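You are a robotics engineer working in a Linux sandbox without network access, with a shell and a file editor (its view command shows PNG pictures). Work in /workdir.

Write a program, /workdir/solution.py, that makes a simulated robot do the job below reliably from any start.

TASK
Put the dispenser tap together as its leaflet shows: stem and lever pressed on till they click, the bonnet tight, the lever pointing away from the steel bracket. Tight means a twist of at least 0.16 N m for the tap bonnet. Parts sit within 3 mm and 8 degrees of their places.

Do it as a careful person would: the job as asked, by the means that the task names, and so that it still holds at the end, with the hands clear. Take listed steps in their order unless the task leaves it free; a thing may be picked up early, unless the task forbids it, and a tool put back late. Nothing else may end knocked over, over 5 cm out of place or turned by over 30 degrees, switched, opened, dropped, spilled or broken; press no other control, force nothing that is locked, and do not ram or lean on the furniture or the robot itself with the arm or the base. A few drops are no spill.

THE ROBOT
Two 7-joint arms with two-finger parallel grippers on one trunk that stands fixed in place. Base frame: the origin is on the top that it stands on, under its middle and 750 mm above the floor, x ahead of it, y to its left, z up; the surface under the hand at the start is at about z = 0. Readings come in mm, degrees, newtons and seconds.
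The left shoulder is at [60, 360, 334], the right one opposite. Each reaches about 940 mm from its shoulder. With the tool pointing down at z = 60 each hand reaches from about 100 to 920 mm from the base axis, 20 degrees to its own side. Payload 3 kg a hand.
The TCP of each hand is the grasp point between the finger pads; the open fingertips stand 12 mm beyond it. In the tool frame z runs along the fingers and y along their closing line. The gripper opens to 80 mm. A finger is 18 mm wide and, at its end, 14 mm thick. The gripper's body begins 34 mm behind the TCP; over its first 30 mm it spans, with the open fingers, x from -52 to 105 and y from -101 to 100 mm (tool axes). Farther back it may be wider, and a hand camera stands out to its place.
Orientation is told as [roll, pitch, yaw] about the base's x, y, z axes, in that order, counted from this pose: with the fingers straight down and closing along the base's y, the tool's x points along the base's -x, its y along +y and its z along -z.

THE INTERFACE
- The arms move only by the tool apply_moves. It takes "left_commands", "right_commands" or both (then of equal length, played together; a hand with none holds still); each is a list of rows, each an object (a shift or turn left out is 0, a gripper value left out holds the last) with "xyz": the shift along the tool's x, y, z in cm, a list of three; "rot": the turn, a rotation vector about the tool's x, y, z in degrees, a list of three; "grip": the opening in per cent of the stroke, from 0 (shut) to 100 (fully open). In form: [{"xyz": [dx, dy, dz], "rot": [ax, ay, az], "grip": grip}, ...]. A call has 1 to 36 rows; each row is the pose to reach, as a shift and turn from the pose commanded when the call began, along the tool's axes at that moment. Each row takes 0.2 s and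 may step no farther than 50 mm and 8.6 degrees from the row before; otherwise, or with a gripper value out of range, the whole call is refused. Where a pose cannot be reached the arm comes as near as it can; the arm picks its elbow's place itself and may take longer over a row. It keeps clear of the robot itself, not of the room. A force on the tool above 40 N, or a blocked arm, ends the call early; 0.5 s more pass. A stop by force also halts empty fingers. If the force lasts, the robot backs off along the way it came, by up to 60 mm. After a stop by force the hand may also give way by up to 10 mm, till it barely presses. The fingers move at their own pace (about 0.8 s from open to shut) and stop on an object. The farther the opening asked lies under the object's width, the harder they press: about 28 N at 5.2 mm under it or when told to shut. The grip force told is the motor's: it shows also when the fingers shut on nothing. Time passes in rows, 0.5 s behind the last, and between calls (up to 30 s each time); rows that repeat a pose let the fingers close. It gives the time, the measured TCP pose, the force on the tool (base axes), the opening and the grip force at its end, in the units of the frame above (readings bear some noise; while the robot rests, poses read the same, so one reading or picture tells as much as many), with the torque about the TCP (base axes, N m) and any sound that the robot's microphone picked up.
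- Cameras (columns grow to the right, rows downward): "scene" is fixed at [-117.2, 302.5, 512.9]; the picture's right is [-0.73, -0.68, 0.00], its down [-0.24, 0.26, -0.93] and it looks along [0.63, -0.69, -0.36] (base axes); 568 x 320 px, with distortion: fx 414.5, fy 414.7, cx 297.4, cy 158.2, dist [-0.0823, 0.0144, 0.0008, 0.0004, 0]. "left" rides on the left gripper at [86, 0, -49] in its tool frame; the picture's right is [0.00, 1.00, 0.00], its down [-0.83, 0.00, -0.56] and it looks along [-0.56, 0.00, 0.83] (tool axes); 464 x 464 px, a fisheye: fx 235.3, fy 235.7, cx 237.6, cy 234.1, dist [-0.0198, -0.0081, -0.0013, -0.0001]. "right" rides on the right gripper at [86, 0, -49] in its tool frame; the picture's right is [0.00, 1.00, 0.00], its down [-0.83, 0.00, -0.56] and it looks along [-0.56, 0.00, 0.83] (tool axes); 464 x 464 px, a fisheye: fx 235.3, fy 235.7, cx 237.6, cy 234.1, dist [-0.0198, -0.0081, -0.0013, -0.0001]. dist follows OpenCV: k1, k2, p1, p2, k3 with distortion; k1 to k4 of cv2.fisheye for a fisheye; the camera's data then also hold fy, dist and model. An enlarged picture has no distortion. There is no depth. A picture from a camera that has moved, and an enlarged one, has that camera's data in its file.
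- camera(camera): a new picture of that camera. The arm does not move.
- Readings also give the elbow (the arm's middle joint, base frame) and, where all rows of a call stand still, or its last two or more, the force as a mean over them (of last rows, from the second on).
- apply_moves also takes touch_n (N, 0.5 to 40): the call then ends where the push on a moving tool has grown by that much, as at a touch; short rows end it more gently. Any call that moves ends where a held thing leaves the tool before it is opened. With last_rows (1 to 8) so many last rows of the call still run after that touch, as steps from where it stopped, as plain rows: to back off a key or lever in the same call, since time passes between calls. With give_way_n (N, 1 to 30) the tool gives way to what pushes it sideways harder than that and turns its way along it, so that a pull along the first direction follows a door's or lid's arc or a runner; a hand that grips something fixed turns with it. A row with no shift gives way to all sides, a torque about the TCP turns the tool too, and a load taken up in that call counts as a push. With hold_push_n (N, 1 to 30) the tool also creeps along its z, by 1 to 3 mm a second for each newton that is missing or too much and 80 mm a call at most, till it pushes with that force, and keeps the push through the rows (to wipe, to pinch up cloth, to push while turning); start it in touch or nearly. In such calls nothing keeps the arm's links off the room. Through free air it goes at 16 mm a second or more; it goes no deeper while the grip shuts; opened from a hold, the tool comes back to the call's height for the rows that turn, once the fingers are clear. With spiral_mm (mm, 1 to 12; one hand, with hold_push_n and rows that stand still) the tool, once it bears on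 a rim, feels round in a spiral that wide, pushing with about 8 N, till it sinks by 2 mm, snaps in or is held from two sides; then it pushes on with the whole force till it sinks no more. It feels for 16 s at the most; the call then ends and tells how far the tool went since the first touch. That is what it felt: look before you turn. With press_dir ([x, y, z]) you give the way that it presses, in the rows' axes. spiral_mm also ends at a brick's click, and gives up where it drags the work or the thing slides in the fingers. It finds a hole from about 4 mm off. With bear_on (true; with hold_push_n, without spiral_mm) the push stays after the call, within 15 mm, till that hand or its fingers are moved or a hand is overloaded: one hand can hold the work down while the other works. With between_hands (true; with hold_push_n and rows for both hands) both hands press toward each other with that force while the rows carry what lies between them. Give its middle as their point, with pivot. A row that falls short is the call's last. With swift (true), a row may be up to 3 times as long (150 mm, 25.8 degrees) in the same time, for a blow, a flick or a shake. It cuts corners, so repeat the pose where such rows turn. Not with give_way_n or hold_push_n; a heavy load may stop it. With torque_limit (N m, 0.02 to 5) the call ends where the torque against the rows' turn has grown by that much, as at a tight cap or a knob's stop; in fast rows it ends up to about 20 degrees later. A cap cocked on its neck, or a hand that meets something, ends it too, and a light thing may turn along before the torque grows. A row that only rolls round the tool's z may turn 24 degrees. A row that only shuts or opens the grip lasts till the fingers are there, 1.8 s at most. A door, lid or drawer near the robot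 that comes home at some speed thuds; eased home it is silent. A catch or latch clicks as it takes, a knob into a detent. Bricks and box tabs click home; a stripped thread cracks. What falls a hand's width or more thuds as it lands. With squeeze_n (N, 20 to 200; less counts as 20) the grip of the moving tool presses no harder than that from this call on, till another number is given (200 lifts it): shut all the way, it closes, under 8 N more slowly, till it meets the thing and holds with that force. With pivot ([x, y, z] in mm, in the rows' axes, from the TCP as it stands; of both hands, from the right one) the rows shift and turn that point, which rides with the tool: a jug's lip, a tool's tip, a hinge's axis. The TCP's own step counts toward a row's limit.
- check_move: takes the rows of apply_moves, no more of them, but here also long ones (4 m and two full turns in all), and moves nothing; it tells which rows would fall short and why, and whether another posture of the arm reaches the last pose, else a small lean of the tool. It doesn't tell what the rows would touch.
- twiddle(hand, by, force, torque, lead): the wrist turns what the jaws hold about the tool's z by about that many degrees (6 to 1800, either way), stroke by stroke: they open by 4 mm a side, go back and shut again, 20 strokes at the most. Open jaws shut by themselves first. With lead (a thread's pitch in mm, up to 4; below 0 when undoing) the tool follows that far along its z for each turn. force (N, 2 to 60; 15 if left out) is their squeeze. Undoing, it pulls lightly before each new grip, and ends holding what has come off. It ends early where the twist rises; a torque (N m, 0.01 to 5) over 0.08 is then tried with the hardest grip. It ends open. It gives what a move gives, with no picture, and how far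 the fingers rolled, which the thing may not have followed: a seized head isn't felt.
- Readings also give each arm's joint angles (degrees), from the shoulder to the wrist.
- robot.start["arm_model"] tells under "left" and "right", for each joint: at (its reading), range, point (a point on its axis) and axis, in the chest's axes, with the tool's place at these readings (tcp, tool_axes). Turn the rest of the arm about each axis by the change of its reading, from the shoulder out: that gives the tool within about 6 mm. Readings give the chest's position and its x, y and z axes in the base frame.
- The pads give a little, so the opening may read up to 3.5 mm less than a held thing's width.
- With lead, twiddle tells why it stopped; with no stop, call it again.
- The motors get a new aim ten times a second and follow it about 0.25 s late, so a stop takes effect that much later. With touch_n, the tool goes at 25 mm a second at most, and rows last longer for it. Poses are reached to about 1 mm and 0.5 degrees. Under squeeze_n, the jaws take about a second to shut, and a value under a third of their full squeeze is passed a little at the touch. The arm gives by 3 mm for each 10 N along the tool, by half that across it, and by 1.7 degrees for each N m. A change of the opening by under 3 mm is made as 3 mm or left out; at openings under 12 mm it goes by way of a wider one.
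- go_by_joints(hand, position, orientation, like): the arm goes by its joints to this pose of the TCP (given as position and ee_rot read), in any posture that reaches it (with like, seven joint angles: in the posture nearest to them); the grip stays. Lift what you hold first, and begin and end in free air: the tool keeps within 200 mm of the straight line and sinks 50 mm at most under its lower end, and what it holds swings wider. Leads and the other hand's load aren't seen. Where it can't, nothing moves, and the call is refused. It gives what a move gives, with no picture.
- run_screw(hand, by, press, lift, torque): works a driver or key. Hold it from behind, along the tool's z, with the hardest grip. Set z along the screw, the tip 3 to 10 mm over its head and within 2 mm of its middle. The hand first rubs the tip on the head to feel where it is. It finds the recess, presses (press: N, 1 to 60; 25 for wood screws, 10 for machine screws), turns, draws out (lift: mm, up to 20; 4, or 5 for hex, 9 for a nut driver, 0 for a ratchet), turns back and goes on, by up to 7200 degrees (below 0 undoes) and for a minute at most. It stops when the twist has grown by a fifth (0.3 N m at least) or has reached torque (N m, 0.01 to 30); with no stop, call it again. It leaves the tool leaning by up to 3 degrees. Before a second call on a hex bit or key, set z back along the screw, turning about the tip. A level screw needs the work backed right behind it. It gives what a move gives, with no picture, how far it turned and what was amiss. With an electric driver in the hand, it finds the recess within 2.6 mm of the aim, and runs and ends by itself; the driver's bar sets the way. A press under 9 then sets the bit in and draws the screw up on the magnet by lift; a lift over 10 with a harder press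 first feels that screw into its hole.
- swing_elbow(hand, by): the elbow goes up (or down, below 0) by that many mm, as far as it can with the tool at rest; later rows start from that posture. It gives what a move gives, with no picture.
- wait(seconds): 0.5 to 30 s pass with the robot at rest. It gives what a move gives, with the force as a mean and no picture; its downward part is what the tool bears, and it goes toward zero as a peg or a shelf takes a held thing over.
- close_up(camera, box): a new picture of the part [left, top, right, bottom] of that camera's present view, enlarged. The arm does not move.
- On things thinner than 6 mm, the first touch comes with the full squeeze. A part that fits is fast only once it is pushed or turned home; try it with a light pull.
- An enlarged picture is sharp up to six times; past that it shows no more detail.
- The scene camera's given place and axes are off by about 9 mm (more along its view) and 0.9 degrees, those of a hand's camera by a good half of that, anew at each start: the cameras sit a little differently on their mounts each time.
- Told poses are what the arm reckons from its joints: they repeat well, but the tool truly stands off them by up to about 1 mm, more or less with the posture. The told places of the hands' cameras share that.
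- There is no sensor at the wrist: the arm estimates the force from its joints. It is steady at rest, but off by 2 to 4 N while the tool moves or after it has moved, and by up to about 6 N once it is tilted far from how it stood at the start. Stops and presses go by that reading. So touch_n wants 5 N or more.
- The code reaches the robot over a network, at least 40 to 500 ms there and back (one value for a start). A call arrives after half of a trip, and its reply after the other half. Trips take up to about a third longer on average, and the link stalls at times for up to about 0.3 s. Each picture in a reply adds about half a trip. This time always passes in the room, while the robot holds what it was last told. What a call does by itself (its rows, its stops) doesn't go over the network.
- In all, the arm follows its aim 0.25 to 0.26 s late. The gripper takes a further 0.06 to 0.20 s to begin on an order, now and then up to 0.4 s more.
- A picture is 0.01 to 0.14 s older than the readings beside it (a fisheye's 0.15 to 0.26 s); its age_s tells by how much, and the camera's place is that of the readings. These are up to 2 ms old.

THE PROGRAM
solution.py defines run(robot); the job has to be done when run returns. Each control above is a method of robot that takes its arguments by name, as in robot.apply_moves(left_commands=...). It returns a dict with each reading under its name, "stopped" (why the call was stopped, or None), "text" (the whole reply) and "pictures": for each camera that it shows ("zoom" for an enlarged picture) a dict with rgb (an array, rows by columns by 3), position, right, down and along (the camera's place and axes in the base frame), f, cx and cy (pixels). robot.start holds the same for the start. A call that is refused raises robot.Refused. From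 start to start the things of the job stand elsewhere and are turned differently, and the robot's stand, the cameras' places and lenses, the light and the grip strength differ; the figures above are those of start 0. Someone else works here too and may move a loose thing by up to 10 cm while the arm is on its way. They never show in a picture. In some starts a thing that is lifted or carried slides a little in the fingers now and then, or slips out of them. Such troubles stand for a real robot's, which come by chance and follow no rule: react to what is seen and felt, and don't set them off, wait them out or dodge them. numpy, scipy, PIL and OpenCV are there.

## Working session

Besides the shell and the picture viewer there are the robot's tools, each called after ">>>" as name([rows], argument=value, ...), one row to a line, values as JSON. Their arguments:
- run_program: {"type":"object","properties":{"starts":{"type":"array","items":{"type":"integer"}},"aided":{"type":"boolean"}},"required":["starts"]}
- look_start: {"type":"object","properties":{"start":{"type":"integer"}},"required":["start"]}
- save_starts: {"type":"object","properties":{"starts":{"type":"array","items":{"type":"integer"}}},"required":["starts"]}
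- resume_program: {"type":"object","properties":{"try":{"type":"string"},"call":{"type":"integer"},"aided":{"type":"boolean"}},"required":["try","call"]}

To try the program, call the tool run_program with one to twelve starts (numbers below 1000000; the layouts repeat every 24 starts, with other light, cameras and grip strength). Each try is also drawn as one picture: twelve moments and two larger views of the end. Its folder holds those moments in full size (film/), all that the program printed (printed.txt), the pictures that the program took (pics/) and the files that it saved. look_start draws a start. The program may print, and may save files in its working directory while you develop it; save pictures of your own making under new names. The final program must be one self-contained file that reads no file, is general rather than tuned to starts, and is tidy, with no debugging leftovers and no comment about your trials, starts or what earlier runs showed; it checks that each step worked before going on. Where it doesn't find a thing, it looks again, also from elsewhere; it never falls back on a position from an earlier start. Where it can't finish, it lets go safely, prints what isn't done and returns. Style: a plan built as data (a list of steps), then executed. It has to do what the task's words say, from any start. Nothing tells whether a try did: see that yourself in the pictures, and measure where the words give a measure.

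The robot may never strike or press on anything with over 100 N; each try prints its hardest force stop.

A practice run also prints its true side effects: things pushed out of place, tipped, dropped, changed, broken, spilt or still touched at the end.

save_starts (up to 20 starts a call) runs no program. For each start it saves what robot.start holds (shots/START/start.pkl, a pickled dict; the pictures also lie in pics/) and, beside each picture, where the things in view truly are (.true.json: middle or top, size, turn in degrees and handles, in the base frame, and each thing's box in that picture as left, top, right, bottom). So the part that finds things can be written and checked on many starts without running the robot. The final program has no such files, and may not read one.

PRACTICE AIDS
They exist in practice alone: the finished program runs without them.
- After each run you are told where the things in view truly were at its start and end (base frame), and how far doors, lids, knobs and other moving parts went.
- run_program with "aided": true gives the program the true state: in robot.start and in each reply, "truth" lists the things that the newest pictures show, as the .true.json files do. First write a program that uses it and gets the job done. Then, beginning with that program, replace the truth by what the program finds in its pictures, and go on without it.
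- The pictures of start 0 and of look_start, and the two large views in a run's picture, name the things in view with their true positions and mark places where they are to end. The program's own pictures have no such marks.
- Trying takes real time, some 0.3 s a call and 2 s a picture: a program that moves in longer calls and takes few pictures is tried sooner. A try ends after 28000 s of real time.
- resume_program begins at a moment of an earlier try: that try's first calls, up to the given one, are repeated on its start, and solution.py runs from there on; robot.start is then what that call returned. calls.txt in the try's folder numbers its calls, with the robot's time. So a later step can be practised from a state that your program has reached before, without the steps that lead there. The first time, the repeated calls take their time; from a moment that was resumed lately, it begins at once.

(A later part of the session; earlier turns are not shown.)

```bash
cd /workdir && cat src/j_plan.py
```

```text
# ---------------------------------------------------------------- planning grips and ways

HOVER, TRAVEL_GAP, TAP_LEVEL, UPRIGHT = 45.0, 18.0, 45.0, 4.0
# Costs: of laying a part down for a new grip, of a plan good enough to look no further, of a rough grip and of a roll.
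REGRIP, FAIR, ROUGH, ROLL = 8.0, 14.0, 34.0, 40.0
# How far the hand pitches, either way, to roll a part over as it lays it down.
ROLLING_PITCHES = (-32, 45)
NOTHING = (np.inf, None)


def dearer(plan, by):
    return plan[0] + by, plan[1]


def cheapest(options, price, slack=0.0):
    """The best, give or take the slack, of rising (least cost, option) pairs; price gives further cost and outcome."""
    best = NOTHING
    for least, option in options:
        if least + slack >= best[0]:
            break
        further, result = price(option)
        if least + further < best[0]:
            best = (least + further, result)
    return best


def joint_cost(path, near=None):
    """For each posture, a cost for being near a joint's limit, and far from the other posture."""
    ease = np.minimum(np.minimum(joint_room(path), 171 - path[:, 3]), 20)
    change = 0 if near is None else np.maximum(abs(path - near).max(1) - 60, 0) / 60
    return np.where(ease > 3.5, 25 / np.maximum(ease, 1) - 1.25, np.inf) + change


def room_cost(solids, path):
    room = np.minimum(links_gaps(solids, path).min(0), 25)
    return np.where(room > 0, 30 / (np.maximum(room, 0) + 5) - 1, np.inf)


def posture_for(solids, tools, near):
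    """The cost of the handiest posture from which the arm can follow the tool poses, and that posture."""
    found = postures(tools[-1], 5)
    found = found[joint_cost(found) < np.inf]
    if not len(found):
        return NOTHING
    costs = joint_cost(found, near) + room_cost(solids, found)

    def price(index):
        path = np.vstack([found[index], *follow(found[index], tools[-2::-1])])
        strain = joint_cost(path) + room_cost(solids, path)
        return strain.max() - strain[0] + max(abs(np.diff(path, axis=0)).max(initial=0) - 8, 0), path[-1]

    return cheapest([(costs[i], i) for i in np.argsort(costs)[:18:3]], price, 0.7)


class Reach:
    """A way for the hand to come down to a pose: against which direction, from which height and posture, how far open.

    lean is a turn that the hand starts with and gives up as it comes down.
    """

    def __init__(self, goal, up, hover, joints, opening, lean=np.zeros(3)):
        self.goal, self.up, self.hover, self.joints, self.opening = goal, up, hover, joints, opening
        self.way = np.r_[up, lean / hover]

    def above(self, height):
        return nudged(self.goal, self.way * height)

    def height_of(self, tool):
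        return (tool - self.goal)[:3, 3] @ self.up


def descent(tool, up, heights):
    return [shifted(tool, up * height) for height in heights]


def way_in(solids, tool, ups, hover, width, passing, give):
    """The cost, goal, direction and opening for bringing the hand to the pose, short by up to give where it must be.

    width is the opening on the part, passing the least that gets past it.
    """
    for play in (10, 5):
        opening = min(passing + play, 80)
        closing = np.linspace(width, opening, int((opening - width) / 24) + 2)
        lifts = np.linspace(0, give, 13)
        lifts = lifts[HAND_CORNERS.gaps(solids, descent(tool, ups[0], lifts), opening, 1) >= SLIT]
        goals = (shifted(tool, ups[0] * lift) for lift in lifts)
        goal = next((g for g in goals if FINE_HAND.gaps(solids, [g], closing, 1).min() >= SLIT), None)
        if goal is None or opening < passing + 4:
            continue
        heights = hover * np.array([0.1, 0.22, 0.4, 0.65, 1])
        rooms = [(FINE_HAND.gaps(solids, descent(goal, up, heights), opening, 4), up) for up in ups]
        rooms = [(gaps.min() + gaps[-1] / 4 - 1, up) for gaps, up in rooms if gaps.min() >= SLIT]
        room, up = max(rooms, key=first, default=(-9, None))
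        if room > (2 if play > 5 else -9):
            return (10 - play) / 3 + 1.5 * (4 - room) + 2 * (goal - tool)[2, 3] / give, (goal, up, opening)
    return NOTHING


def spins(part, frame):
    """The poses that are the same to a part."""
    if not part.round:
        return frame[None]
    sides = [frame, frame @ pose(Z * 12, DOWN)] if part is SPRING else [frame]
    upright = abs(frame[2, 2]) > 0.995
    return np.array([spun(side, yaw_of(side[0 if upright else 2, :3]) + by)
                     for side in sides for by in np.arange(0, 360, 7.5 if upright else 15)])


def nearest_rest(part, frame):
    """The rank of the rest that is nearest to a part's pose, and the turn into it."""
    ups = [(rank, same[:3, :3] @ up) for rank, up in enumerate(part.rests) for same in spins(part, frame)]
    rank, up = max(ups, key=lambda pair: pair[1][2])
    return rank, swing(up, Z)


def settled(part, frame):
    """The pose into which a part drops when it is let go just over the table."""
    return part.lying(nearest_rest(part, frame)[1] @ frame[:3, :3], carry(frame, part.middle) * (1, 1, 0))


def rolls_needed(part, rank):
    """How often a part at that rest has to be rolled over before a grip on it can put it in."""
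    upright = part.rests[rank][2]
    return int(upright < -0.5) + int(upright < 0.5 and not part.round)


@functools.cache
def rolled_rank(part, grip):
    """The rank of the handiest rest into which that grip can surely roll the part."""
    falls = [nearest_rest(part, pose(axes=swing(grip.tool[:3, :3] @ -leaning(pitch), Z))) for pitch in ROLLING_PITCHES]
    return min((rank for rank, fall in falls if np.linalg.norm(turn_of(fall)) < 35), default=len(part.rests))


def holds(frames, grip):
    """Those of a lying part's poses in which the grip comes from above, and a cost for the hand's slant in each."""
    rises = np.clip(frames[:, 2, :3] @ grip.tool[:3, :3], -1, 1)
    lean, skew = np.degrees(np.arccos(-rises[:, 2])), np.degrees(np.arcsin(abs(rises[:, 1])))
    fit_ = (lean < 62) & (skew < 42)
    return frames[fit_], (lean / 20 + skew / 8)[fit_]


def free_places(solids, tap, near):
    """A few places on the bare table with room round them for the fingers and the hand, each with a cost."""
    places = box(np.arange(220, 521, 15), tap[1, 3] + np.arange(-270, 166, 15), [0])
    low, high = (gap(solids, places[:, None] + height * Z, enough=room) for height, room in ((10, 70), (55, 125)))
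    costs = (-low / 8 - high / 10 + np.maximum(340 - np.linalg.norm((places - SHOULDER)[:, :2], axis=1), 0) / 20
             + np.linalg.norm(places - near, axis=1) / 200)
    found = []
    for index in np.argsort(costs):
        if low[index] > 36 and len(found) < 6 and all(np.linalg.norm(places[index] - p) > 55 for _, p in found):
            found.append((costs[index], places[index]))
    return [(cost - found[0][0], place) for cost, place in found]


def roomy(solids, options):
    """Of (cost, tool pose, opening, option) rows, the costs and options that leave the hand room, cheapest first."""
    options = sorted(options, key=first)
    for start in range(0, len(options), 200):
        some = options[start:start + 200]
        for hand in (HAND_CORNERS, COARSE_HAND):
            if some:
                _, tools, openings, _ = zip(*some)
                some = list(itertools.compress(some, hand.gaps(solids, tools, openings, 1) >= SLIT))
        yield from ((cost, option) for cost, _, _, option in some)


def pinched(local, more=0.0, deeper=0.0):
    """For rows of points in the tool's frame, how far either way those reach that lie between pads so much larger."""
    x, y, z = np.moveaxis(local, -1, 0)
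    between_pads = np.maximum(np.maximum(abs(x) - 8.7, z - deeper - 11.8), (abs(x) + z - deeper - 18.2) * 0.7) < more
    return np.array([np.where(between_pads, side * y, -40).max(1) for side in (-1, 1)])


def rough_grips(solids, part, frame, hand, chance):
    """Ways to take a cramped part anyhow, found by drawing hand poses ever closer round the best so far.

    A draw is the hand's yaw, skew and pitch and the place of its pads; one finger may sweep the part along.
    The part must not grow wider toward the pads' edges, or it would squirt out.
    """
    points, middle = carry(frame, part.skin), carry(frame, part.middle)
    sweep_cost = 0.8 if points[:, 2].min() > 1.5 or middle[2] > 13 else 0.15 if part.round else 0.4

    def rate(draws):
        yaws = about(2, np.radians(draws[:, 0]))
        tools = np.tile(np.eye(4), (len(draws), 1, 1))
        tools[:, :3, :3] = yaws @ about(0, np.radians(draws[:, 1])) @ about(1, np.radians(draws[:, 2])) @ DOWN
        tools[:, :3, 3] = middle + (yaws @ draws[:, 3:, None])[..., 0] - 7 * tools[:, :3, 2]
        local = (points - tools[:, None, :3, 3]) @ tools[:, :3, :3]
        inner, sides, outer = (pinched(local, more) for more in (-2.5, 0, 2))
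        width, sweep = sides.sum(0), (sides[1] - sides[0]) / 2
        opening = 2 * pinched(local, 3, 30).max(0) + 5.5
        room = np.minimum(hand.gaps(solids, tools, np.minimum(opening, 80), 3),
                          hand.gaps(solids, tools, np.maximum(width, 0), 3))
        jam = gap(solids, points[::4] + 2 * Z - (sweep[:, None] * tools[:, :3, 1] * (1, 1, 0))[:, None], enough=0)
        taper = (np.minimum(outer - inner, 6) + (outer - inner) / 10).sum(0)
        cost = (5 * taper + np.maximum(5 - width, 0) + abs(sweep) * sweep_cost - jam
                + abs(draws[:, 1:4]) @ (0.3, 0.05, 0.2)
                + (3 - room) + 8 * np.maximum(SLIT + 0.7 - room, 0) + 15 * np.maximum(opening - 81, 0))
        return cost, tools, width, sweep

    found = []
    for yaw, pitch in itertools.product(range(0, 360, 30), (-30, 30)):
        best = np.array([yaw, 0, pitch, 0, 0, 0]) + chance.normal(size=(80, 6)) * (12, 4, 16, 5, 10, 3)
        for _ in range(16):
            spread = 2 * np.cov(best.T) + 0.05 * np.eye(6)
            draws = np.vstack([best[:10], chance.multivariate_normal(best.mean(0), spread, 70)])
            cost, tools, widths, sweeps = rate(draws)
            best, index = draws[np.argsort(cost)[:14]], cost.argmin()
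        own = inverse(frame) @ tools[index]
        grip = Grip(carry(own, (0, sweeps[index], 7)), own, max(widths[index], 5), give=1.5, rough=True)
        found.append((cost[index], (grip, tools[index])))
    return sorted((option for option in found if option[0] < 60), key=first)


class Planner:
    """Plans how to get one part into the tap. Each plan is a cost and an outcome; spoilt tool poses cost more."""

    def __init__(self, world, part, near, spoilt):
        self.world, self.part, self.near, self.spoilt = world, part, near, spoilt
        self.solids, self.outlooks = world.solids(but=part), {}
        self.fitting, self.setting_down = map(functools.cache, (self.fitting, self.setting_down))
        self.places = free_places(self.solids[1:], world.tap, tool_at(near)[:3, 3])
        self.rests = [self.going_on(cost + 3 * rank, frame, frame, rank) for cost, place in self.places
                      for rank, up in enumerate(part.rests) for frame in part.resting(up, range(0, 360, 30), place)]

    def reach(self, tool, ups, hover, width, passing, give):
        cost, way = way_in(self.solids, tool, ups, hover, width, passing, give)
        if way is None:
            return NOTHING
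        goal, up, opening = way
        hover = max(hover - (goal - tool)[2, 3], 20)
        strain, joints = posture_for(self.solids, descent(goal, up, np.linspace(hover, 0, 4)), self.near)
        alike = [np.linalg.norm(difference(goal, other) / (12, 12, 12, 25, 25, 25)) < 1 for other in self.spoilt]
        return cost + strain + 8 * sum(alike), Reach(goal, up, hover, joints, opening)

    def on_table(self, frame, grip, tool, give):
        """The reach for a lying part: from straight above or along the fingers, if possible with the part in sight."""
        ups = [unit(Z - tool[:3, 1] * tool[2, 1]), -tool[:3, 2]]
        ups = [Z] if frame[2, 3] > TAP_LEVEL else ups if angle(*ups) > 8 else ups[:1]
        tools = [t for up in ups for t in descent(tool, up, range(0, 25, 4))]
        local = carry_each(np.array([inverse(t) @ frame for t in tools]), self.part.skin)
        passing = 2 * abs(local[(abs(local[..., 0]) < 11) & (local[..., 2] < 13.5), 1]).max(initial=0)
        eye, points = carry(shifted(tool, 30 * ups[0]), MOUNT[:3, 3]), carry(frame, self.part.skin[::8])
        hidden = np.any([solid.shape.hides(eye, points) for solid in self.solids[1:]], axis=0).mean()
        plan = self.reach(tool, ups, HOVER, grip.width, max(passing, grip.width), give)
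        return dearer(plan, 8 * hidden * (frame[2, 3] < TAP_LEVEL))

    def at_tap(self, tools, hover, width, give):
        """The reach for the handiest of some tool poses over the tap."""
        costs = [joint_cost(postures(tool, 8), self.near).min(initial=np.inf) for tool in tools]
        return cheapest([(costs[i], i) for i in np.argsort(costs)],
                        lambda i: dearer(self.reach(tools[i], [Z], hover, width, width, give), -costs[i]), 3)

    def fitting(self, grip):
        """The reach that puts the part, held in that grip, into the tap."""
        part = self.part
        tools = [tool for tool in spins(part, self.world.in_tap(part.landing))[::2] @ grip.tool
                 if angle(tool[:3, 2], -Z) < 100 and abs(tool[2, 1]) < 0.7]
        if not grip.firm or not tools:
            return NOTHING
        low_camera = max(45 - carry(tools[0], MOUNT[:3, 3])[2] + tools[0][2, 3], 0) / 10
        return dearer(self.at_tap(tools, part.brink + 20 - part.landing, grip.width, max(part.fall, 0.1)), low_camera)

    def from_above(self, height, width, aside=0):
        """The reach that has the lowest edge of the fingertips at that height, aside of the tap's axis."""
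        down = pose(self.world.in_tap(height)[:3, 3], DOWN)
        tools = [spun(down, yaw) @ pose(axes=turn(pitch * Y)) @ pose((6.5 * np.sign(pitch), aside, -12))
                 for yaw in range(0, 360, 30) for pitch in (0, -14, 14)]
        return self.at_tap(tools, 20, width, 0.1)

    def turning(self, height, width, stroke):
        """The reach that has the fingers round the tap's axis, the wrist wound back to roll by the stroke."""
        def leaned(joints, yaw):
            reach = Reach(tool_at(joints), Z, HOVER, None, width, 10 * heading(yaw))
            path = follow(joints, [reach.above(height) for height in np.linspace(0, HOVER, 4)[1:]])
            reach.joints = path[-1]
            return (joint_cost(path) + room_cost(self.solids, path)).max(), reach

        def price(joints):
            tools = [spun(tool_at(joints), by) for by in np.linspace(0, stroke, 11)]
            if FINE_HAND.gaps(self.solids, tools, width, 1).min() < SLIT:
                return NOTHING
            return min((leaned(joints, yaw) for yaw in range(0, 360, 60)), key=first)

        starts = postures(pose(self.world.in_tap(height + 12)[:3, 3], DOWN), 3)
        starts[:, 6] = JOINT_RANGE[6].mean() - stroke / 3
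        costs = joint_cost(starts, self.near) + room_cost(self.solids, starts)
        return cheapest([(costs[i], starts[i]) for i in np.argsort(costs)[:30:2]], price)

    def going_on(self, cost, frame, rest, rank):
        """For laying the part down in a pose from which it comes to a rest: the least cost, that pose and the outlook.

        The outlook is a function that gives the further cost. If the part cannot go straight in from that rest,
        the rest should be unlike those that it has been taken from.
        """
        rolls, key = rolls_needed(self.part, rank), tuple((rest[:3] / (0.1, 0.1, 0.1, 10)).round().flat)
        stale = sum(4 * (1 + rest[:3, 2] @ other[:3, 2]) ** 2 * np.exp(-np.linalg.norm((rest - other)[:3, 3]) / 250)
                    for other in self.world.taken_from[self.part] if abs(rest[2, 2] - other[2, 2]) < 0.5)

        def outlook():
            if not rolls:
                return min(self.direct_pick(rest, FAIR)[0], 30 + 10 * rank + stale)
            grips = [grip for grip in self.part.grips if rolled_rank(self.part, grip) < rank]
            return min(self.pick(rest, grips, lambda grip: (0, None), FAIR)[0], 60) - FAIR

        least = cost + (ROLL * rolls + FAIR + stale if rolls else 0)
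        return least, frame, self.outlooks.setdefault(key, functools.cache(outlook))

    def laying(self, grip, rests, give):
        """The reach for the best of some (least cost, pose, outlook) in which to lay the part down."""
        def price(option):
            frame, outlook = option
            cost, reach = self.on_table(frame, grip, frame @ grip.tool, give)
            return NOTHING if cost == np.inf else (cost + outlook(), reach)

        options = [(REGRIP + cost, shifted(frame @ grip.tool, give * Z), grip.width + 5, (frame, outlook))
                   for cost, frame, outlook in rests]
        return cheapest(itertools.islice(roomy(self.solids, options), 80), price, FAIR)

    def setting_down(self, grip):
        """Lays the part down for a new grip: in a pose of rest or, to roll it over, with the hand pitched far."""
        if grip.rough:
            return NOTHING
        rests = [(cost + slant, same, outlook) for cost, frame, outlook in self.rests if grip.firm
                 for same, slant in zip(*holds(spins(self.part, frame)[::2], grip))]
        best = self.laying(grip, rests, 3)
        from_below = grip.tool[2, 2] > 0.5
        pitches = (*ROLLING_PITCHES, 0) if not grip.firm or from_below and best[0] > ROUGH + 10 else ()
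        return min([best] + [self.putting_back(grip, -leaning(pitch)) for pitch in pitches], key=first)

    def putting_back(self, grip, up):
        """Lays the part down with that direction of the tool upward, however it then topples."""
        axes = swing(grip.tool[:3, :3] @ up, Z)
        rank, fall = nearest_rest(self.part, pose(axes=axes))
        frames = [(cost + np.linalg.norm(turn_of(fall)) / 2, self.part.lying(turn(yaw * Z) @ axes, place))
                  for cost, place in self.places for yaw in range(0, 360, 20)]
        rests = [self.going_on(cost, frame, settled(self.part, frame), rank) for cost, frame in frames]
        return self.laying(grip, rests, 10)

    def pick(self, frame, grips, onward, slack, limit=np.inf):
        """The part's pose, one of the grips and the reach for picking it up; onward plans the grip's use."""
        frames, options, known = spins(self.part, frame), [], {}
        for grip in grips:
            for (same, slant), twist in itertools.product(zip(*holds(frames, grip)), grip.twists):
                cost = grip.cost + slant + abs(twist) / 6
                if cost < limit:
                    tool = pivoted(same @ grip.tool, carry(same, grip.point), about(2, np.radians(twist)))
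                    options.append((cost, shifted(tool, grip.give * Z), grip.width + 5, (same, grip, tool)))

        def price(option):
            same, grip, tool = option
            enough = grip not in known and sum(ROUGH < cost < np.inf for cost in known.values()) >= 30
            cost, reach = NOTHING if enough or known.get(grip) == np.inf else self.on_table(same, grip, tool, grip.give)
            if cost < np.inf:
                known[grip] = onward(grip)[0]
            return cost + known.get(grip, 0), (same, grip, reach)

        return cheapest(roomy(self.solids, options), price, slack)

    def direct_pick(self, frame, limit=np.inf):
        """The same for a grip that puts the part straight in."""
        return self.pick(frame, [grip for grip in self.part.grips if grip.firm], self.fitting, 4, limit)

    def grab(self, frame, hand):
        """The same for a rough grip, sought with that model of the hand and with new draws at each try."""
        def price(option):
            grip, tool = option
            cost, reach = self.on_table(frame, grip, tool, grip.give)
            return ROUGH + cost, (frame, grip, reach)

        chance = np.random.default_rng(len(self.world.taken_from[self.part]))
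        return cheapest(rough_grips(self.solids, self.part, frame, hand, chance), price, ROUGH + 4)

    def best_pick(self, frame):
        part = self.part
        best, ahead = self.direct_pick(frame), 1.6 * ROLL * rolls_needed(part, nearest_rest(part, frame)[0])
        if best[0] > FAIR + REGRIP:
            best = min(best, self.pick(frame, part.grips, self.setting_down, FAIR + REGRIP + ahead / 3), key=first)
        cramped = all(np.linalg.norm((carry(frame, part.middle) - place)[:2]) > 40 for _, place in self.places)
        if best[0] < (ROUGH + 4 + ahead if cramped else np.inf):
            return best
        best = min(best, dearer(self.grab(frame, COARSE_HAND), ahead), key=first)
        return best if best[0] < np.inf else self.grab(frame, FINE_HAND)


def route(solids, start, goal, opening, load, chance):
    """Postures that lead from one to the other while the arm, and the points of its load, keep clear.

    Toward an end that is close to a solid, less room is asked from that solid. No stop on the way has the upper arm
    upright, as the robot then shares the turn between its first and third joint in its own way.
    """
    def gaps(path):
        tools, least = tool_at(path), links_gaps(solids, path) + 10
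        points = np.concatenate([COARSE_HAND.at(tools, opening), carry_each(tools, load)], axis=1)
        room = np.r_[COARSE_HAND.room, np.zeros(len(load))]
        least[:-1] = np.minimum(least[:-1], gap_to_each(solids, points, room, TRAVEL_GAP))
        return least

    def farthest(a, b):
        """The last posture on the way from a to b up to which all is clear."""
        path = np.linspace(a, b, int(abs(b - a).max() / 2) + 2)
        apart = np.linalg.norm(tool_at(path)[:, None, :3, 3] - tool_at(ends)[:, :3, 3], axis=2)
        grown = np.maximum(abs(path[:, None] - ends).max(2) / 4, apart / 10)
        needed = np.minimum((slack[:, None] + grown).min(2), TRAVEL_GAP)
        for k in range(1, len(path), 8):
            blocked = np.flatnonzero((gaps(path[k:k + 8]) < needed[:, k:k + 8]).any(0))
            if len(blocked):
                return path[k + blocked[0] - 1]
        return b

    def grow(tree, target):
        way = min(tree, key=lambda way: np.linalg.norm((way[-1] - target) * (1, 1, 1, 1, 0.6, 0.6, 0.4)))
        reached = farthest(way[-1], target)
        if reached is not target:
            reached = way[-1] + 0.8 * (reached - way[-1])
            if abs(reached - way[-1]).max() < 0.5:
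                return way
        if abs(reached[1]) < UPRIGHT and reached is not start and reached is not goal:
            return way
        tree.append(way + [reached])
        return tree[-1]

    ends = np.array([start, goal])
    slack = np.minimum(gaps(ends) - 1.5, 8)
    trees = [[start]], [[goal]]
    ways = [start], grow(trees[1], start)
    for count in range(4000):
        if ways[0][-1] is ways[1][-1]:
            way, steps = ways[0] + ways[1][-2::-1], [start]
            while steps[-1] is not goal:
                after = next(i for i, posture in enumerate(way) if posture is steps[-1]) + 1
                steps.append(next((p for p in way[:after:-1] if farthest(steps[-1], p) is p), way[after]))
            stops = [p for a, b in zip(steps, steps[1:]) for p in np.linspace(a, b, int(abs(b - a).max() / 45) + 2)[1:]]
            return [posture for posture in stops[:-1] if abs(posture[1]) >= UPRIGHT] + [goal]
        side = count % 2
        via = ends[side] + chance.uniform() ** 2 * (ends[1 - side] - ends[side])
        via += chance.normal(0, min(10 + count / 6, 60), 7)
        if count % 4 < 2:
            via = trees[side][chance.integers(len(trees[side]))][-1]
            via, = follow(via, [shifted(tool_at(via), chance.normal((-25, 15, 50), (45, 25, 45)))])
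        way = grow(trees[side], np.clip(via, JOINT_RANGE[:, 0] + 6, JOINT_RANGE[:, 1] - 6))
        ways = (way, grow(trees[1 - side], way[-1]))[::1 - 2 * side]
    raise Failed("there is no clear way for the arm")
```

>>> run_program(starts=[212,213,214,215,216,217,218,219,220,221,222,223])

```text
start 212: the program ran to its end; ended at 579 s after 465 calls; force stops 0; side effects: none; picture: runs/063_start212/film.png
truly, at the start (base frame, mm): seal cup middle [437.0, -226.0, 10.0], turned 168.0 degrees; tap spring middle [416.0, -273.0, 6.0], turned 120.0 degrees; valve stem middle [430.0, -485.0, 6.0], turned -165.0 degrees; tap bonnet middle [245.0, -405.0, 10.0], turned 95.0 degrees; blue tap lever middle [343.0, -507.0, 6.0], turned -135.0 degrees; tap parts board middle [348.0, -395.0, 13.0], turned -90.0 degrees; mill spindle middle [403.0, 5.0, 68.0], turned -90.0 degrees; dispenser tap leaflet middle [604.0, -220.0, 133.0], turned -100.0 degrees; spring collar middle [403.0, 59.0, 18.0], turned -90.0 degrees; domed nut middle [346.0, 2.0, 23.0], turned -90.0 degrees; thumb nut middle [346.0, 56.0, 21.0], turned -90.0 degrees; mill spring middle [403.0, 113.0, 20.0], turned -90.0 degrees; crank knob middle [290.0, 30.0, 29.0], turned -90.0 degrees; thumb nut middle [346.0, 109.0, 21.0], turned -90.0 degrees; mill parts board middle [348.0, 85.0, 11.0], turned -90.0 degrees; grind ring middle [406.0, 167.0, 21.0], turned -90.0 degrees
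truly, at the end (base frame, mm): seal cup middle [338.0, -214.0, 56.0], turned -129.0 degrees; tap spring middle [338.0, -215.0, 74.0], turned -170.0 degrees; valve stem middle [338.0, -215.0, 77.0], turned -79.0 degrees; tap bonnet middle [338.0, -215.0, 73.0], turned 85.0 degrees; blue tap lever middle [322.0, -216.0, 93.0], turned -86.0 degrees; tap parts board middle [348.0, -389.0, 13.0], turned -90.0 degrees; dispenser tap leaflet middle [604.0, -220.0, 133.0], turned -100.0 degrees; hand mill leaflet middle [642.0, 330.0, 133.0], turned -90.0 degrees; mill spindle middle [403.0, 5.0, 68.0], turned -90.0 degrees; domed nut middle [346.0, 2.0, 23.0], turned -90.0 degrees; crank knob middle [290.0, 30.0, 29.0], turned -90.0 degrees; mill case middle [333.0, 300.0, 69.0], turned -90.0 degrees; grind ring middle [406.0, 167.0, 21.0], turned -90.0 degrees; mill spring middle [403.0, 113.0, 20.0], turned -90.0 degrees; cone burr middle [342.0, 165.0, 23.0], turned -90.0 degrees; thumb nut middle [346.0, 56.0, 21.0], turned -90.0 degrees
The tap is assembled.

start 213: the program ran to its end; ended at 614 s after 443 calls; force stops 0; side effects: none; picture: runs/063_start213/film.png
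truly, at the start (base frame, mm): seal cup middle [198.0, -214.0, 10.0], turned -80.0 degrees; tap spring middle [447.0, -208.0, 6.0], turned -158.0 degrees; valve stem middle [450.0, -426.0, 6.0], turned 15.0 degrees; tap bonnet middle [368.0, -336.0, 24.0], turned -136.0 degrees; blue tap lever middle [308.0, -268.0, 6.0], turned 54.0 degrees; dispenser tap leaflet middle [594.0, -285.0, 133.0], turned -84.0 degrees; mill spindle middle [403.0, 5.0, 68.0], turned -90.0 degrees; tap parts board middle [352.0, -394.0, 13.0], turned -89.0 degrees; spring collar middle [403.0, 59.0, 18.0], turned -90.0 degrees; domed nut middle [346.0, 2.0, 23.0], turned -90.0 degrees; thumb nut middle [346.0, 56.0, 21.0], turned -90.0 degrees; mill spring middle [403.0, 113.0, 20.0], turned -90.0 degrees; crank knob middle [290.0, 30.0, 29.0], turned -90.0 degrees; mill parts board middle [348.0, 85.0, 11.0], turned -90.0 degrees; thumb nut middle [346.0, 109.0, 21.0], turned -90.0 degrees; grind ring middle [406.0, 167.0, 21.0], turned -90.0 degrees
truly, at the end (base frame, mm): tap spring middle [340.0, -214.0, 74.0], turned 67.0 degrees; valve stem middle [339.0, -215.0, 77.0], turned -71.0 degrees; tap bonnet middle [338.0, -215.0, 73.0], turned -120.0 degrees; blue tap lever middle [323.0, -215.0, 93.0], turned -90.0 degrees; dispenser tap leaflet middle [594.0, -285.0, 133.0], turned -84.0 degrees; tap parts board middle [352.0, -394.0, 13.0], turned -89.0 degrees; hand mill leaflet middle [642.0, 330.0, 133.0], turned -90.0 degrees; mill spindle middle [403.0, 5.0, 68.0], turned -90.0 degrees; domed nut middle [346.0, 2.0, 23.0], turned -90.0 degrees; crank knob middle [290.0, 30.0, 29.0], turned -90.0 degrees; mill case middle [333.0, 300.0, 69.0], turned -90.0 degrees;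 grind ring middle [406.0, 167.0, 21.0], turned -90.0 degrees; mill spring middle [403.0, 113.0, 20.0], turned -90.0 degrees; thumb nut middle [346.0, 56.0, 21.0], turned -90.0 degrees; cone burr middle [342.0, 165.0, 23.0], turned -90.0 degrees; spring collar middle [403.0, 59.0, 18.0], turned -90.0 degrees
The tap is assembled.

start 214: the program ran to its end; ended at 813 s after 490 calls; force stops 0; side effects: none; picture: runs/063_start214/film.png
truly, at the start (base frame, mm): seal cup middle [425.0, -309.0, 10.0], turned 1.0 degrees; tap spring middle [420.0, -616.0, 6.0], turned 156.0 degrees; valve stem middle [437.0, -502.0, 6.0], turned -36.0 degrees; tap bonnet middle [270.0, -608.0, 10.0], turned -149.0 degrees; blue tap lever middle [327.0, -357.0, 7.0], turned 154.0 degrees; dispenser tap leaflet middle [577.0, -336.0, 133.0], turned -86.0 degrees; tap parts board middle [348.0, -495.0, 13.0], turned -90.0 degrees; mill spindle middle [403.0, -95.0, 68.0], turned -90.0 degrees; spring collar middle [403.0, -41.0, 18.0], turned -90.0 degrees; domed nut middle [346.0, -98.0, 23.0], turned -90.0 degrees; mill spring middle [403.0, 13.0, 20.0], turned -90.0 degrees; thumb nut middle [346.0, -44.0, 21.0], turned -90.0 degrees; thumb nut middle [346.0, 9.0, 21.0], turned -90.0 degrees; crank knob middle [290.0, -70.0, 29.0], turned -90.0 degrees; grind ring middle [406.0, 67.0, 21.0], turned -90.0 degrees; mill parts board middle [348.0, -15.0, 11.0], turned -90.0 degrees
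truly, at the end (base frame, mm): seal cup middle [338.0, -314.0, 56.0], turned -105.0 degrees; tap spring middle [338.0, -314.0, 74.0], turned 126.0 degrees; valve stem middle [338.0, -314.0, 77.0], turned -90.0 degrees; tap bonnet middle [338.0, -315.0, 73.0], turned -104.0 degrees; blue tap lever middle [322.0, -315.0, 93.0], turned -89.0 degrees; mill spindle middle [403.0, -95.0, 68.0], turned -90.0 degrees; domed nut middle [346.0, -98.0, 23.0], turned -90.0 degrees; crank knob middle [290.0, -70.0, 29.0], turned -90.0 degrees; dispenser tap leaflet middle [577.0, -336.0, 133.0], turned -86.0 degrees; hand mill leaflet middle [642.0, 230.0, 133.0], turned -90.0 degrees; thumb nut middle [346.0, -44.0, 21.0], turned -90.0 degrees; spring collar middle [403.0, -41.0, 18.0], turned -90.0 degrees; mill parts board middle [348.0, -15.0, 11.0], turned -90.0 degrees; thumb nut middle [346.0, 9.0, 21.0], turned -90.0 degrees; mill spring middle [403.0, 13.0, 20.0], turned -90.0 degrees; tap parts board middle [348.0, -495.0, 13.0], turned -90.0 degrees
The tap is assembled.

start 215: the program ran to its end; ended at 793 s after 573 calls; force stops 0; side effects: none; picture: runs/063_start215/film.png
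truly, at the start (base frame, mm): seal cup middle [401.0, -511.0, 10.0], turned -46.0 degrees; tap spring middle [402.0, -360.0, 20.0], turned -157.0 degrees; valve stem middle [241.0, -302.0, 6.0], turned -57.0 degrees; tap bonnet middle [258.0, -466.0, 10.0], turned 4.0 degrees; blue tap lever middle [239.0, -414.0, 6.0], turned -96.0 degrees; mill spindle middle [403.0, 5.0, 68.0], turned -90.0 degrees; tap parts board middle [348.0, -395.0, 13.0], turned -90.0 degrees; dispenser tap leaflet middle [542.0, -268.0, 133.0], turned -86.0 degrees; spring collar middle [403.0, 59.0, 18.0], turned -90.0 degrees; domed nut middle [346.0, 2.0, 23.0], turned -90.0 degrees; thumb nut middle [346.0, 56.0, 21.0], turned -90.0 degrees; mill spring middle [403.0, 113.0, 20.0], turned -90.0 degrees; crank knob middle [290.0, 30.0, 29.0], turned -90.0 degrees; thumb nut middle [346.0, 109.0, 21.0], turned -90.0 degrees; mill parts board middle [348.0, 85.0, 11.0], turned -90.0 degrees; grind ring middle [406.0, 167.0, 21.0], turned -90.0 degrees
truly, at the end (base frame, mm): seal cup middle [339.0, -215.0, 56.0], turned -111.0 degrees; tap spring middle [338.0, -215.0, 74.0], turned 165.0 degrees; valve stem middle [339.0, -215.0, 77.0], turned -83.0 degrees; tap bonnet middle [338.0, -215.0, 73.0], turned 34.0 degrees; blue tap lever middle [323.0, -215.0, 93.0], turned -90.0 degrees; dispenser tap leaflet middle [542.0, -268.0, 133.0], turned -86.0 degrees; tap parts board middle [348.0, -395.0, 13.0], turned -90.0 degrees; hand mill leaflet middle [642.0, 330.0, 133.0], turned -90.0 degrees; mill spindle middle [403.0, 5.0, 68.0], turned -90.0 degrees; domed nut middle [346.0, 2.0, 23.0], turned -90.0 degrees; crank knob middle [290.0, 30.0, 29.0], turned -90.0 degrees;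 mill case middle [333.0, 300.0, 69.0], turned -90.0 degrees; grind ring middle [406.0, 167.0, 21.0], turned -90.0 degrees; mill spring middle [403.0, 113.0, 20.0], turned -90.0 degrees; thumb nut middle [346.0, 56.0, 21.0], turned -90.0 degrees; cone burr middle [342.0, 165.0, 23.0], turned -90.0 degrees
While trying to put the seal cup into the body: the seal cup is not in the fingers
While trying to put the seal cup into the body: the seal cup is not in the fingers
The tap is assembled.

start 216: the program ran to its end; ended at 934 s after 627 calls; force stops 1, the hardest at 40 N; side effects: none; picture: runs/063_start216/film.png
truly, at the start (base frame, mm): seal cup middle [284.0, -540.0, 10.0], turned 161.0 degrees; tap spring middle [496.0, -467.0, 6.0], turned 37.0 degrees; valve stem middle [385.0, -584.0, 6.0], turned -176.0 degrees; tap bonnet middle [453.0, -408.0, 10.0], turned -152.0 degrees; blue tap lever middle [255.0, -455.0, 20.0], turned 144.0 degrees; mill spindle middle [403.0, -95.0, 68.0], turned -90.0 degrees; spring collar middle [403.0, -41.0, 18.0], turned -90.0 degrees; mill spring middle [403.0, 13.0, 20.0], turned -90.0 degrees; tap parts board middle [256.0, -394.0, 13.0], turned -69.0 degrees; grind ring middle [406.0, 67.0, 21.0], turned -90.0 degrees; domed nut middle [346.0, -98.0, 23.0], turned -90.0 degrees; thumb nut middle [346.0, -44.0, 21.0], turned -90.0 degrees; thumb nut middle [346.0, 9.0, 21.0], turned -90.0 degrees; mill parts board middle [348.0, -15.0, 11.0], turned -90.0 degrees; hand mill leaflet middle [642.0, 230.0, 133.0], turned -90.0 degrees; cone burr middle [342.0, 65.0, 23.0], turned -90.0 degrees
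truly, at the end (base frame, mm): tap spring middle [337.0, -315.0, 74.0], turned -128.0 degrees; tap bonnet middle [338.0, -315.0, 73.0], turned 171.0 degrees; blue tap lever middle [322.0, -315.0, 93.0], turned -90.0 degrees; mill spindle middle [403.0, -95.0, 68.0], turned -90.0 degrees; domed nut middle [346.0, -98.0, 23.0], turned -90.0 degrees; crank knob middle [290.0, -70.0, 29.0], turned -90.0 degrees; hand mill leaflet middle [642.0, 230.0, 133.0], turned -90.0 degrees; tap parts board middle [256.0, -394.0, 13.0], turned -69.0 degrees; thumb nut middle [346.0, -44.0, 21.0], turned -90.0 degrees; spring collar middle [403.0, -41.0, 18.0], turned -90.0 degrees; mill parts board middle [348.0, -15.0, 11.0], turned -90.0 degrees; thumb nut middle [346.0, 9.0, 21.0], turned -90.0 degrees; mill spring middle [403.0, 13.0, 20.0], turned -90.0 degrees; mill case middle [333.0, 200.0, 69.0], turned -90.0 degrees; dispenser tap leaflet middle [637.0, -391.0, 133.0], turned -89.0 degrees; mill crank middle [288.0, 31.0, 25.0], turned -90.0 degrees
While trying to put the seal cup into the body: the seal cup is not where it was
While trying to put the stem into the seal cup: the stem is not in the fingers
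The tap is assembled.

start 217: the program ran to its end; ended at 589 s after 450 calls; force stops 0; side effects: none; picture: runs/063_start217/film.png
truly, at the start (base frame, mm): seal cup middle [273.0, -275.0, 10.0], turned 19.0 degrees; tap spring middle [411.0, -393.0, 6.0], turned 44.0 degrees; valve stem middle [441.0, -287.0, 6.0], turned 8.0 degrees; tap bonnet middle [435.0, -510.0, 10.0], turned -155.0 degrees; blue tap lever middle [353.0, -490.0, 19.0], turned 147.0 degrees; mill spindle middle [403.0, -95.0, 68.0], turned -90.0 degrees; dispenser tap leaflet middle [607.0, -359.0, 133.0], turned -80.0 degrees; spring collar middle [403.0, -41.0, 18.0], turned -90.0 degrees; mill spring middle [403.0, 13.0, 20.0], turned -90.0 degrees; grind ring middle [406.0, 67.0, 21.0], turned -90.0 degrees; hand mill leaflet middle [642.0, 230.0, 133.0], turned -90.0 degrees; thumb nut middle [346.0, -44.0, 21.0], turned -90.0 degrees; thumb nut middle [346.0, 9.0, 21.0], turned -90.0 degrees; tap parts board middle [322.0, -522.0, 13.0], turned -102.0 degrees; domed nut middle [346.0, -98.0, 23.0], turned -90.0 degrees; mill parts board middle [348.0, -15.0, 11.0], turned -90.0 degrees
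truly, at the end (base frame, mm): tap spring middle [339.0, -315.0, 74.0], turned -1.0 degrees; valve stem middle [338.0, -315.0, 77.0], turned -73.0 degrees; tap bonnet middle [338.0, -315.0, 73.0], turned 138.0 degrees; blue tap lever middle [323.0, -315.0, 93.0], turned -90.0 degrees; mill spindle middle [403.0, -95.0, 68.0], turned -90.0 degrees; domed nut middle [346.0, -98.0, 23.0], turned -90.0 degrees; crank knob middle [290.0, -70.0, 29.0], turned -90.0 degrees; hand mill leaflet middle [642.0, 230.0, 133.0], turned -90.0 degrees; thumb nut middle [346.0, -44.0, 21.0], turned -90.0 degrees; spring collar middle [403.0, -41.0, 18.0], turned -90.0 degrees; dispenser tap leaflet middle [607.0, -359.0, 133.0], turned -80.0 degrees; mill parts board middle [348.0, -15.0, 11.0], turned -90.0 degrees; thumb nut middle [346.0, 9.0, 21.0], turned -90.0 degrees; mill spring middle [403.0, 13.0, 20.0], turned -90.0 degrees; mill case middle [333.0, 200.0, 69.0], turned -90.0 degrees; mill crank middle [288.0, 31.0, 25.0], turned -90.0 degrees
The tap is assembled.

start 218: the program ran to its end; ended at 703 s after 461 calls; force stops 0; side effects: none; picture: runs/063_start218/film.png
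truly, at the start (base frame, mm): seal cup middle [403.0, -654.0, 10.0], turned 50.0 degrees; tap spring middle [277.0, -517.0, 20.0], turned -104.0 degrees; valve stem middle [417.0, -605.0, 6.0], turned -13.0 degrees; tap bonnet middle [201.0, -624.0, 10.0], turned 72.0 degrees; blue tap lever middle [377.0, -427.0, 6.0], turned 136.0 degrees; hand mill leaflet middle [592.0, 180.0, 133.0], turned -90.0 degrees; dispenser tap leaflet middle [568.0, -400.0, 133.0], turned -83.0 degrees; tap parts board middle [298.0, -545.0, 13.0], turned -90.0 degrees; mill spindle middle [353.0, -145.0, 68.0], turned -90.0 degrees; grind ring middle [356.0, 17.0, 21.0], turned -90.0 degrees; mill spring middle [353.0, -37.0, 20.0], turned -90.0 degrees; spring collar middle [353.0, -91.0, 18.0], turned -90.0 degrees; thumb nut middle [296.0, -41.0, 21.0], turned -90.0 degrees; thumb nut middle [296.0, -94.0, 21.0], turned -90.0 degrees; cone burr middle [292.0, 15.0, 23.0], turned -90.0 degrees; mill parts board middle [298.0, -65.0, 11.0], turned -90.0 degrees
truly, at the end (base frame, mm): tap bonnet middle [288.0, -365.0, 73.0], turned 34.0 degrees; blue tap lever middle [272.0, -365.0, 93.0], turned -89.0 degrees; mill spindle middle [353.0, -145.0, 68.0], turned -90.0 degrees; domed nut middle [296.0, -148.0, 23.0], turned -90.0 degrees; crank knob middle [240.0, -120.0, 29.0], turned -90.0 degrees; thumb nut middle [296.0, -94.0, 21.0], turned -90.0 degrees; spring collar middle [353.0, -91.0, 18.0], turned -90.0 degrees; hand mill leaflet middle [592.0, 180.0, 133.0], turned -90.0 degrees; mill parts board middle [298.0, -65.0, 11.0], turned -90.0 degrees; thumb nut middle [296.0, -41.0, 21.0], turned -90.0 degrees; dispenser tap leaflet middle [568.0, -400.0, 133.0],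 turned -83.0 degrees; mill spring middle [353.0, -37.0, 20.0], turned -90.0 degrees; mill crank middle [238.0, -19.0, 25.0], turned -90.0 degrees; grind ring middle [356.0, 17.0, 21.0], turned -90.0 degrees; cone burr middle [292.0, 15.0, 23.0], turned -90.0 degrees; ring burr middle [373.0, 305.0, 9.0], turned -90.0 degrees
The tap is assembled.

start 219: the program ran to its end; ended at 1176 s after 706 calls; force stops 0; side effects: none; picture: runs/063_start219/film.png
truly, at the start (base frame, mm): seal cup middle [236.0, -573.0, 10.0], turned 128.0 degrees; tap spring middle [455.0, -338.0, 6.0], turned 5.0 degrees; valve stem middle [269.0, -313.0, 6.0], turned -10.0 degrees; tap bonnet middle [454.0, -540.0, 10.0], turned 10.0 degrees; blue tap lever middle [337.0, -576.0, 11.0], turned -151.0 degrees; mill spindle middle [403.0, -95.0, 68.0], turned -90.0 degrees; tap parts board middle [348.0, -495.0, 13.0], turned -90.0 degrees; spring collar middle [403.0, -41.0, 18.0], turned -90.0 degrees; mill spring middle [403.0, 13.0, 20.0], turned -90.0 degrees; grind ring middle [406.0, 67.0, 21.0], turned -90.0 degrees; thumb nut middle [346.0, -44.0, 21.0], turned -90.0 degrees; domed nut middle [346.0, -98.0, 23.0], turned -90.0 degrees; thumb nut middle [346.0, 9.0, 21.0], turned -90.0 degrees; mill parts board middle [348.0, -15.0, 11.0], turned -90.0 degrees; hand mill leaflet middle [642.0, 230.0, 133.0], turned -90.0 degrees; cone burr middle [342.0, 65.0, 23.0], turned -90.0 degrees
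truly, at the end (base frame, mm): tap spring middle [338.0, -314.0, 74.0], turned 6.0 degrees; valve stem middle [338.0, -315.0, 77.0], turned -113.0 degrees; tap bonnet middle [338.0, -315.0, 73.0], turned -72.0 degrees; blue tap lever middle [323.0, -315.0, 93.0], turned -90.0 degrees; mill spindle middle [403.0, -95.0, 68.0], turned -90.0 degrees; domed nut middle [346.0, -98.0, 23.0], turned -90.0 degrees; crank knob middle [290.0, -70.0, 29.0], turned -90.0 degrees; hand mill leaflet middle [642.0, 230.0, 133.0], turned -90.0 degrees; thumb nut middle [346.0, -44.0, 21.0], turned -90.0 degrees; spring collar middle [403.0, -41.0, 18.0], turned -90.0 degrees; mill parts board middle [348.0, -15.0, 11.0], turned -90.0 degrees; thumb nut middle [346.0, 9.0, 21.0], turned -90.0 degrees; mill spring middle [403.0, 13.0, 20.0], turned -90.0 degrees; tap parts board middle [348.0, -495.0, 13.0], turned -90.0 degrees; dispenser tap leaflet middle [624.0, -409.0, 133.0], turned -86.0 degrees; mill case middle [333.0, 200.0, 69.0], turned -90.0 degrees
While trying to put the spring over the stem: the spring is not where it was
While trying to put the lever on the stem, pointing away from the bracket: the lever is not in the fingers
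While trying to put the lever on the stem, pointing away from the bracket: the lever is not in the fingers
The tap is assembled.

start 220: the program ran to its end; ended at 670 s after 527 calls; force stops 0; side effects: none; picture: runs/063_start220/film.png
truly, at the start (base frame, mm): seal cup middle [462.0, -384.0, 10.0], turned 177.0 degrees; tap spring middle [324.0, -397.0, 20.0], turned -131.0 degrees; valve stem middle [441.0, -309.0, 6.0], turned 139.0 degrees; tap bonnet middle [246.0, -476.0, 10.0], turned -46.0 degrees; blue tap lever middle [349.0, -279.0, 6.0], turned 85.0 degrees; tap parts board middle [348.0, -395.0, 13.0], turned -90.0 degrees; dispenser tap leaflet middle [599.0, -202.0, 133.0], turned -88.0 degrees; mill spindle middle [403.0, 5.0, 68.0], turned -90.0 degrees; spring collar middle [403.0, 59.0, 18.0], turned -90.0 degrees; mill spring middle [403.0, 113.0, 20.0], turned -90.0 degrees; domed nut middle [346.0, 2.0, 23.0], turned -90.0 degrees; thumb nut middle [346.0, 56.0, 21.0], turned -90.0 degrees; grind ring middle [406.0, 167.0, 21.0], turned -90.0 degrees; thumb nut middle [346.0, 109.0, 21.0], turned -90.0 degrees
truly, at the end (base frame, mm): seal cup middle [339.0, -215.0, 56.0], turned -176.0 degrees; tap spring middle [339.0, -214.0, 74.0], turned -48.0 degrees; valve stem middle [339.0, -215.0, 77.0], turned -72.0 degrees; tap bonnet middle [338.0, -215.0, 73.0], turned 66.0 degrees; blue tap lever middle [323.0, -215.0, 93.0], turned -90.0 degrees; tap parts board middle [348.0, -395.0, 13.0], turned -90.0 degrees; dispenser tap leaflet middle [599.0, -202.0, 133.0], turned -88.0 degrees; hand mill leaflet middle [642.0, 330.0, 133.0], turned -90.0 degrees; mill spindle middle [403.0, 5.0, 68.0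], turned -90.0 degrees; domed nut middle [346.0, 2.0, 23.0], turned -90.0 degrees; crank knob middle [290.0, 30.0, 29.0], turned -90.0 degrees; mill case middle [333.0, 300.0, 69.0], turned -90.0 degrees; grind ring middle [406.0, 167.0, 21.0], turned -90.0 degrees; mill spring middle [403.0, 113.0, 20.0], turned -90.0 degrees; thumb nut middle [346.0, 56.0, 21.0], turned -90.0 degrees; cone burr middle [342.0, 165.0, 23.0], turned -90.0 degrees
The tap is assembled.

start 221: the program ran to its end; ended at 504 s after 399 calls; force stops 0; side effects: none; picture: runs/063_start221/film.png
truly, at the start (base frame, mm): seal cup middle [221.0, -234.0, 10.0], turned 31.0 degrees; tap spring middle [404.0, -395.0, 20.0], turned -43.0 degrees; valve stem middle [460.0, -273.0, 6.0], turned -112.0 degrees; tap bonnet middle [336.0, -285.0, 10.0], turned 108.0 degrees; blue tap lever middle [253.0, -473.0, 6.0], turned 115.0 degrees; mill spindle middle [403.0, 5.0, 68.0], turned -90.0 degrees; spring collar middle [403.0, 59.0, 18.0], turned -90.0 degrees; dispenser tap leaflet middle [607.0, -305.0, 133.0], turned -90.0 degrees; domed nut middle [346.0, 2.0, 23.0], turned -90.0 degrees; mill spring middle [403.0, 113.0, 20.0], turned -90.0 degrees; thumb nut middle [346.0, 56.0, 21.0], turned -90.0 degrees; tap parts board middle [348.0, -395.0, 13.0], turned -90.0 degrees; mill parts board middle [348.0, 85.0, 11.0], turned -90.0 degrees; thumb nut middle [346.0, 109.0, 21.0], turned -90.0 degrees; grind ring middle [406.0, 167.0, 21.0], turned -90.0 degrees; crank knob middle [290.0, 30.0, 29.0], turned -90.0 degrees
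truly, at the end (base frame, mm): tap spring middle [337.0, -214.0, 74.0], turned -28.0 degrees; valve stem middle [339.0, -214.0, 77.0], turned -103.0 degrees; tap bonnet middle [338.0, -215.0, 73.0], turned -177.0 degrees; blue tap lever middle [323.0, -215.0, 93.0], turned -90.0 degrees; tap parts board middle [348.0, -395.0, 13.0], turned -90.0 degrees; hand mill leaflet middle [642.0, 330.0, 133.0], turned -90.0 degrees; dispenser tap leaflet middle [607.0, -305.0, 133.0], turned -90.0 degrees; mill spindle middle [403.0, 5.0, 68.0], turned -90.0 degrees; domed nut middle [346.0, 2.0, 23.0], turned -90.0 degrees; crank knob middle [290.0, 30.0, 29.0], turned -90.0 degrees; mill case middle [333.0, 300.0, 69.0], turned -90.0 degrees; grind ring middle [406.0, 167.0, 21.0], turned -90.0 degrees; mill spring middle [403.0, 113.0, 20.0], turned -90.0 degrees; thumb nut middle [346.0, 56.0, 21.0], turned -90.0 degrees; cone burr middle [342.0, 165.0, 23.0], turned -90.0 degrees; spring collar middle [403.0, 59.0, 18.0], turned -90.0 degrees
The tap is assembled.

start 222: the program ran to its end; ended at 657 s after 410 calls; force stops 0; side effects: none; picture: runs/063_start222/film.png
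truly, at the start (base frame, mm): seal cup middle [428.0, -368.0, 10.0], turned -47.0 degrees; tap spring middle [308.0, -507.0, 6.0], turned -3.0 degrees; valve stem middle [206.0, -550.0, 6.0], turned -94.0 degrees; tap bonnet middle [261.0, -473.0, 10.0], turned -82.0 degrees; blue tap lever middle [364.0, -639.0, 20.0], turned -66.0 degrees; hand mill leaflet middle [642.0, 130.0, 133.0], turned -90.0 degrees; dispenser tap leaflet middle [617.0, -472.0, 133.0], turned -98.0 degrees; mill spindle middle [403.0, -195.0, 68.0], turned -90.0 degrees; grind ring middle [406.0, -33.0, 21.0], turned -90.0 degrees; mill spring middle [403.0, -87.0, 20.0], turned -90.0 degrees; spring collar middle [403.0, -141.0, 18.0], turned -90.0 degrees; tap parts board middle [387.0, -628.0, 13.0], turned -82.0 degrees; thumb nut middle [346.0, -91.0, 21.0], turned -90.0 degrees; cone burr middle [342.0, -35.0, 23.0], turned -90.0 degrees; thumb nut middle [346.0, -144.0, 21.0], turned -90.0 degrees; mill parts board middle [348.0, -115.0, 11.0], turned -90.0 degrees
truly, at the end (base frame, mm): seal cup middle [339.0, -415.0, 56.0], turned 70.0 degrees; tap spring middle [339.0, -416.0, 74.0], turned 43.0 degrees; tap bonnet middle [338.0, -415.0, 73.0], turned -135.0 degrees; blue tap lever middle [323.0, -415.0, 93.0], turned -90.0 degrees; mill spindle middle [403.0, -195.0, 68.0], turned -90.0 degrees; domed nut middle [346.0, -198.0, 23.0], turned -90.0 degrees; crank knob middle [290.0, -170.0, 29.0], turned -90.0 degrees; thumb nut middle [346.0, -144.0, 21.0], turned -90.0 degrees; spring collar middle [403.0, -141.0, 18.0], turned -90.0 degrees; thumb nut middle [346.0, -91.0, 21.0], turned -90.0 degrees; mill parts board middle [348.0, -115.0, 11.0], turned -90.0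 degrees; mill spring middle [403.0, -87.0, 20.0], turned -90.0 degrees; mill crank middle [288.0, -69.0, 25.0], turned -90.0 degrees; cone burr middle [342.0, -35.0, 23.0], turned -90.0 degrees; hand mill leaflet middle [642.0, 130.0, 133.0], turned -90.0 degrees; grind ring middle [406.0, -33.0, 21.0], turned -90.0 degrees
The tap is assembled.

start 223: the program ran to its end; ended at 684 s after 507 calls; force stops 0; side effects: none; picture: runs/063_start223/film.png
truly, at the start (base frame, mm): seal cup middle [420.0, -335.0, 10.0], turned 109.0 degrees; tap spring middle [440.0, -430.0, 6.0], turned -51.0 degrees; valve stem middle [337.0, -489.0, 6.0], turned 18.0 degrees; tap bonnet middle [414.0, -283.0, 10.0], turned 1.0 degrees; blue tap lever middle [245.0, -448.0, 6.0], turned -140.0 degrees; dispenser tap leaflet middle [608.0, -225.0, 133.0], turned -100.0 degrees; mill spindle middle [403.0, 5.0, 68.0], turned -90.0 degrees; spring collar middle [403.0, 59.0, 18.0], turned -90.0 degrees; tap parts board middle [348.0, -395.0, 13.0], turned -90.0 degrees; domed nut middle [346.0, 2.0, 23.0], turned -90.0 degrees; thumb nut middle [346.0, 56.0, 21.0], turned -90.0 degrees; mill spring middle [403.0, 113.0, 20.0], turned -90.0 degrees; crank knob middle [290.0, 30.0, 29.0], turned -90.0 degrees; mill parts board middle [348.0, 85.0, 11.0], turned -90.0 degrees; thumb nut middle [346.0, 109.0, 21.0], turned -90.0 degrees; grind ring middle [406.0, 167.0, 21.0], turned -90.0 degrees
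truly, at the end (base frame, mm): seal cup middle [339.0, -215.0, 56.0], turned 132.0 degrees; tap spring middle [339.0, -216.0, 74.0], turned -60.0 degrees; valve stem middle [339.0, -215.0, 77.0], turned -54.0 degrees; tap bonnet middle [338.0, -215.0, 73.0], turned -17.0 degrees; blue tap lever middle [323.0, -215.0, 93.0], turned -89.0 degrees; tap parts board middle [348.0, -395.0, 13.0], turned -90.0 degrees; dispenser tap leaflet middle [608.0, -225.0, 133.0], turned -100.0 degrees; hand mill leaflet middle [642.0, 330.0, 133.0], turned -90.0 degrees; mill spindle middle [403.0, 5.0, 68.0], turned -90.0 degrees; domed nut middle [346.0, 2.0, 23.0], turned -90.0 degrees; crank knob middle [290.0, 30.0, 29.0], turned -90.0 degrees; mill case middle [333.0, 300.0, 69.0], turned -90.0 degrees; grind ring middle [406.0, 167.0, 21.0], turned -90.0 degrees; mill spring middle [403.0, 113.0, 20.0], turned -90.0 degrees; thumb nut middle [346.0, 56.0, 21.0], turned -90.0 degrees; cone burr middle [342.0, 165.0, 23.0], turned -90.0 degrees
While trying to put the stem into the seal cup: the stem is not in the fingers
The tap is assembled.
```

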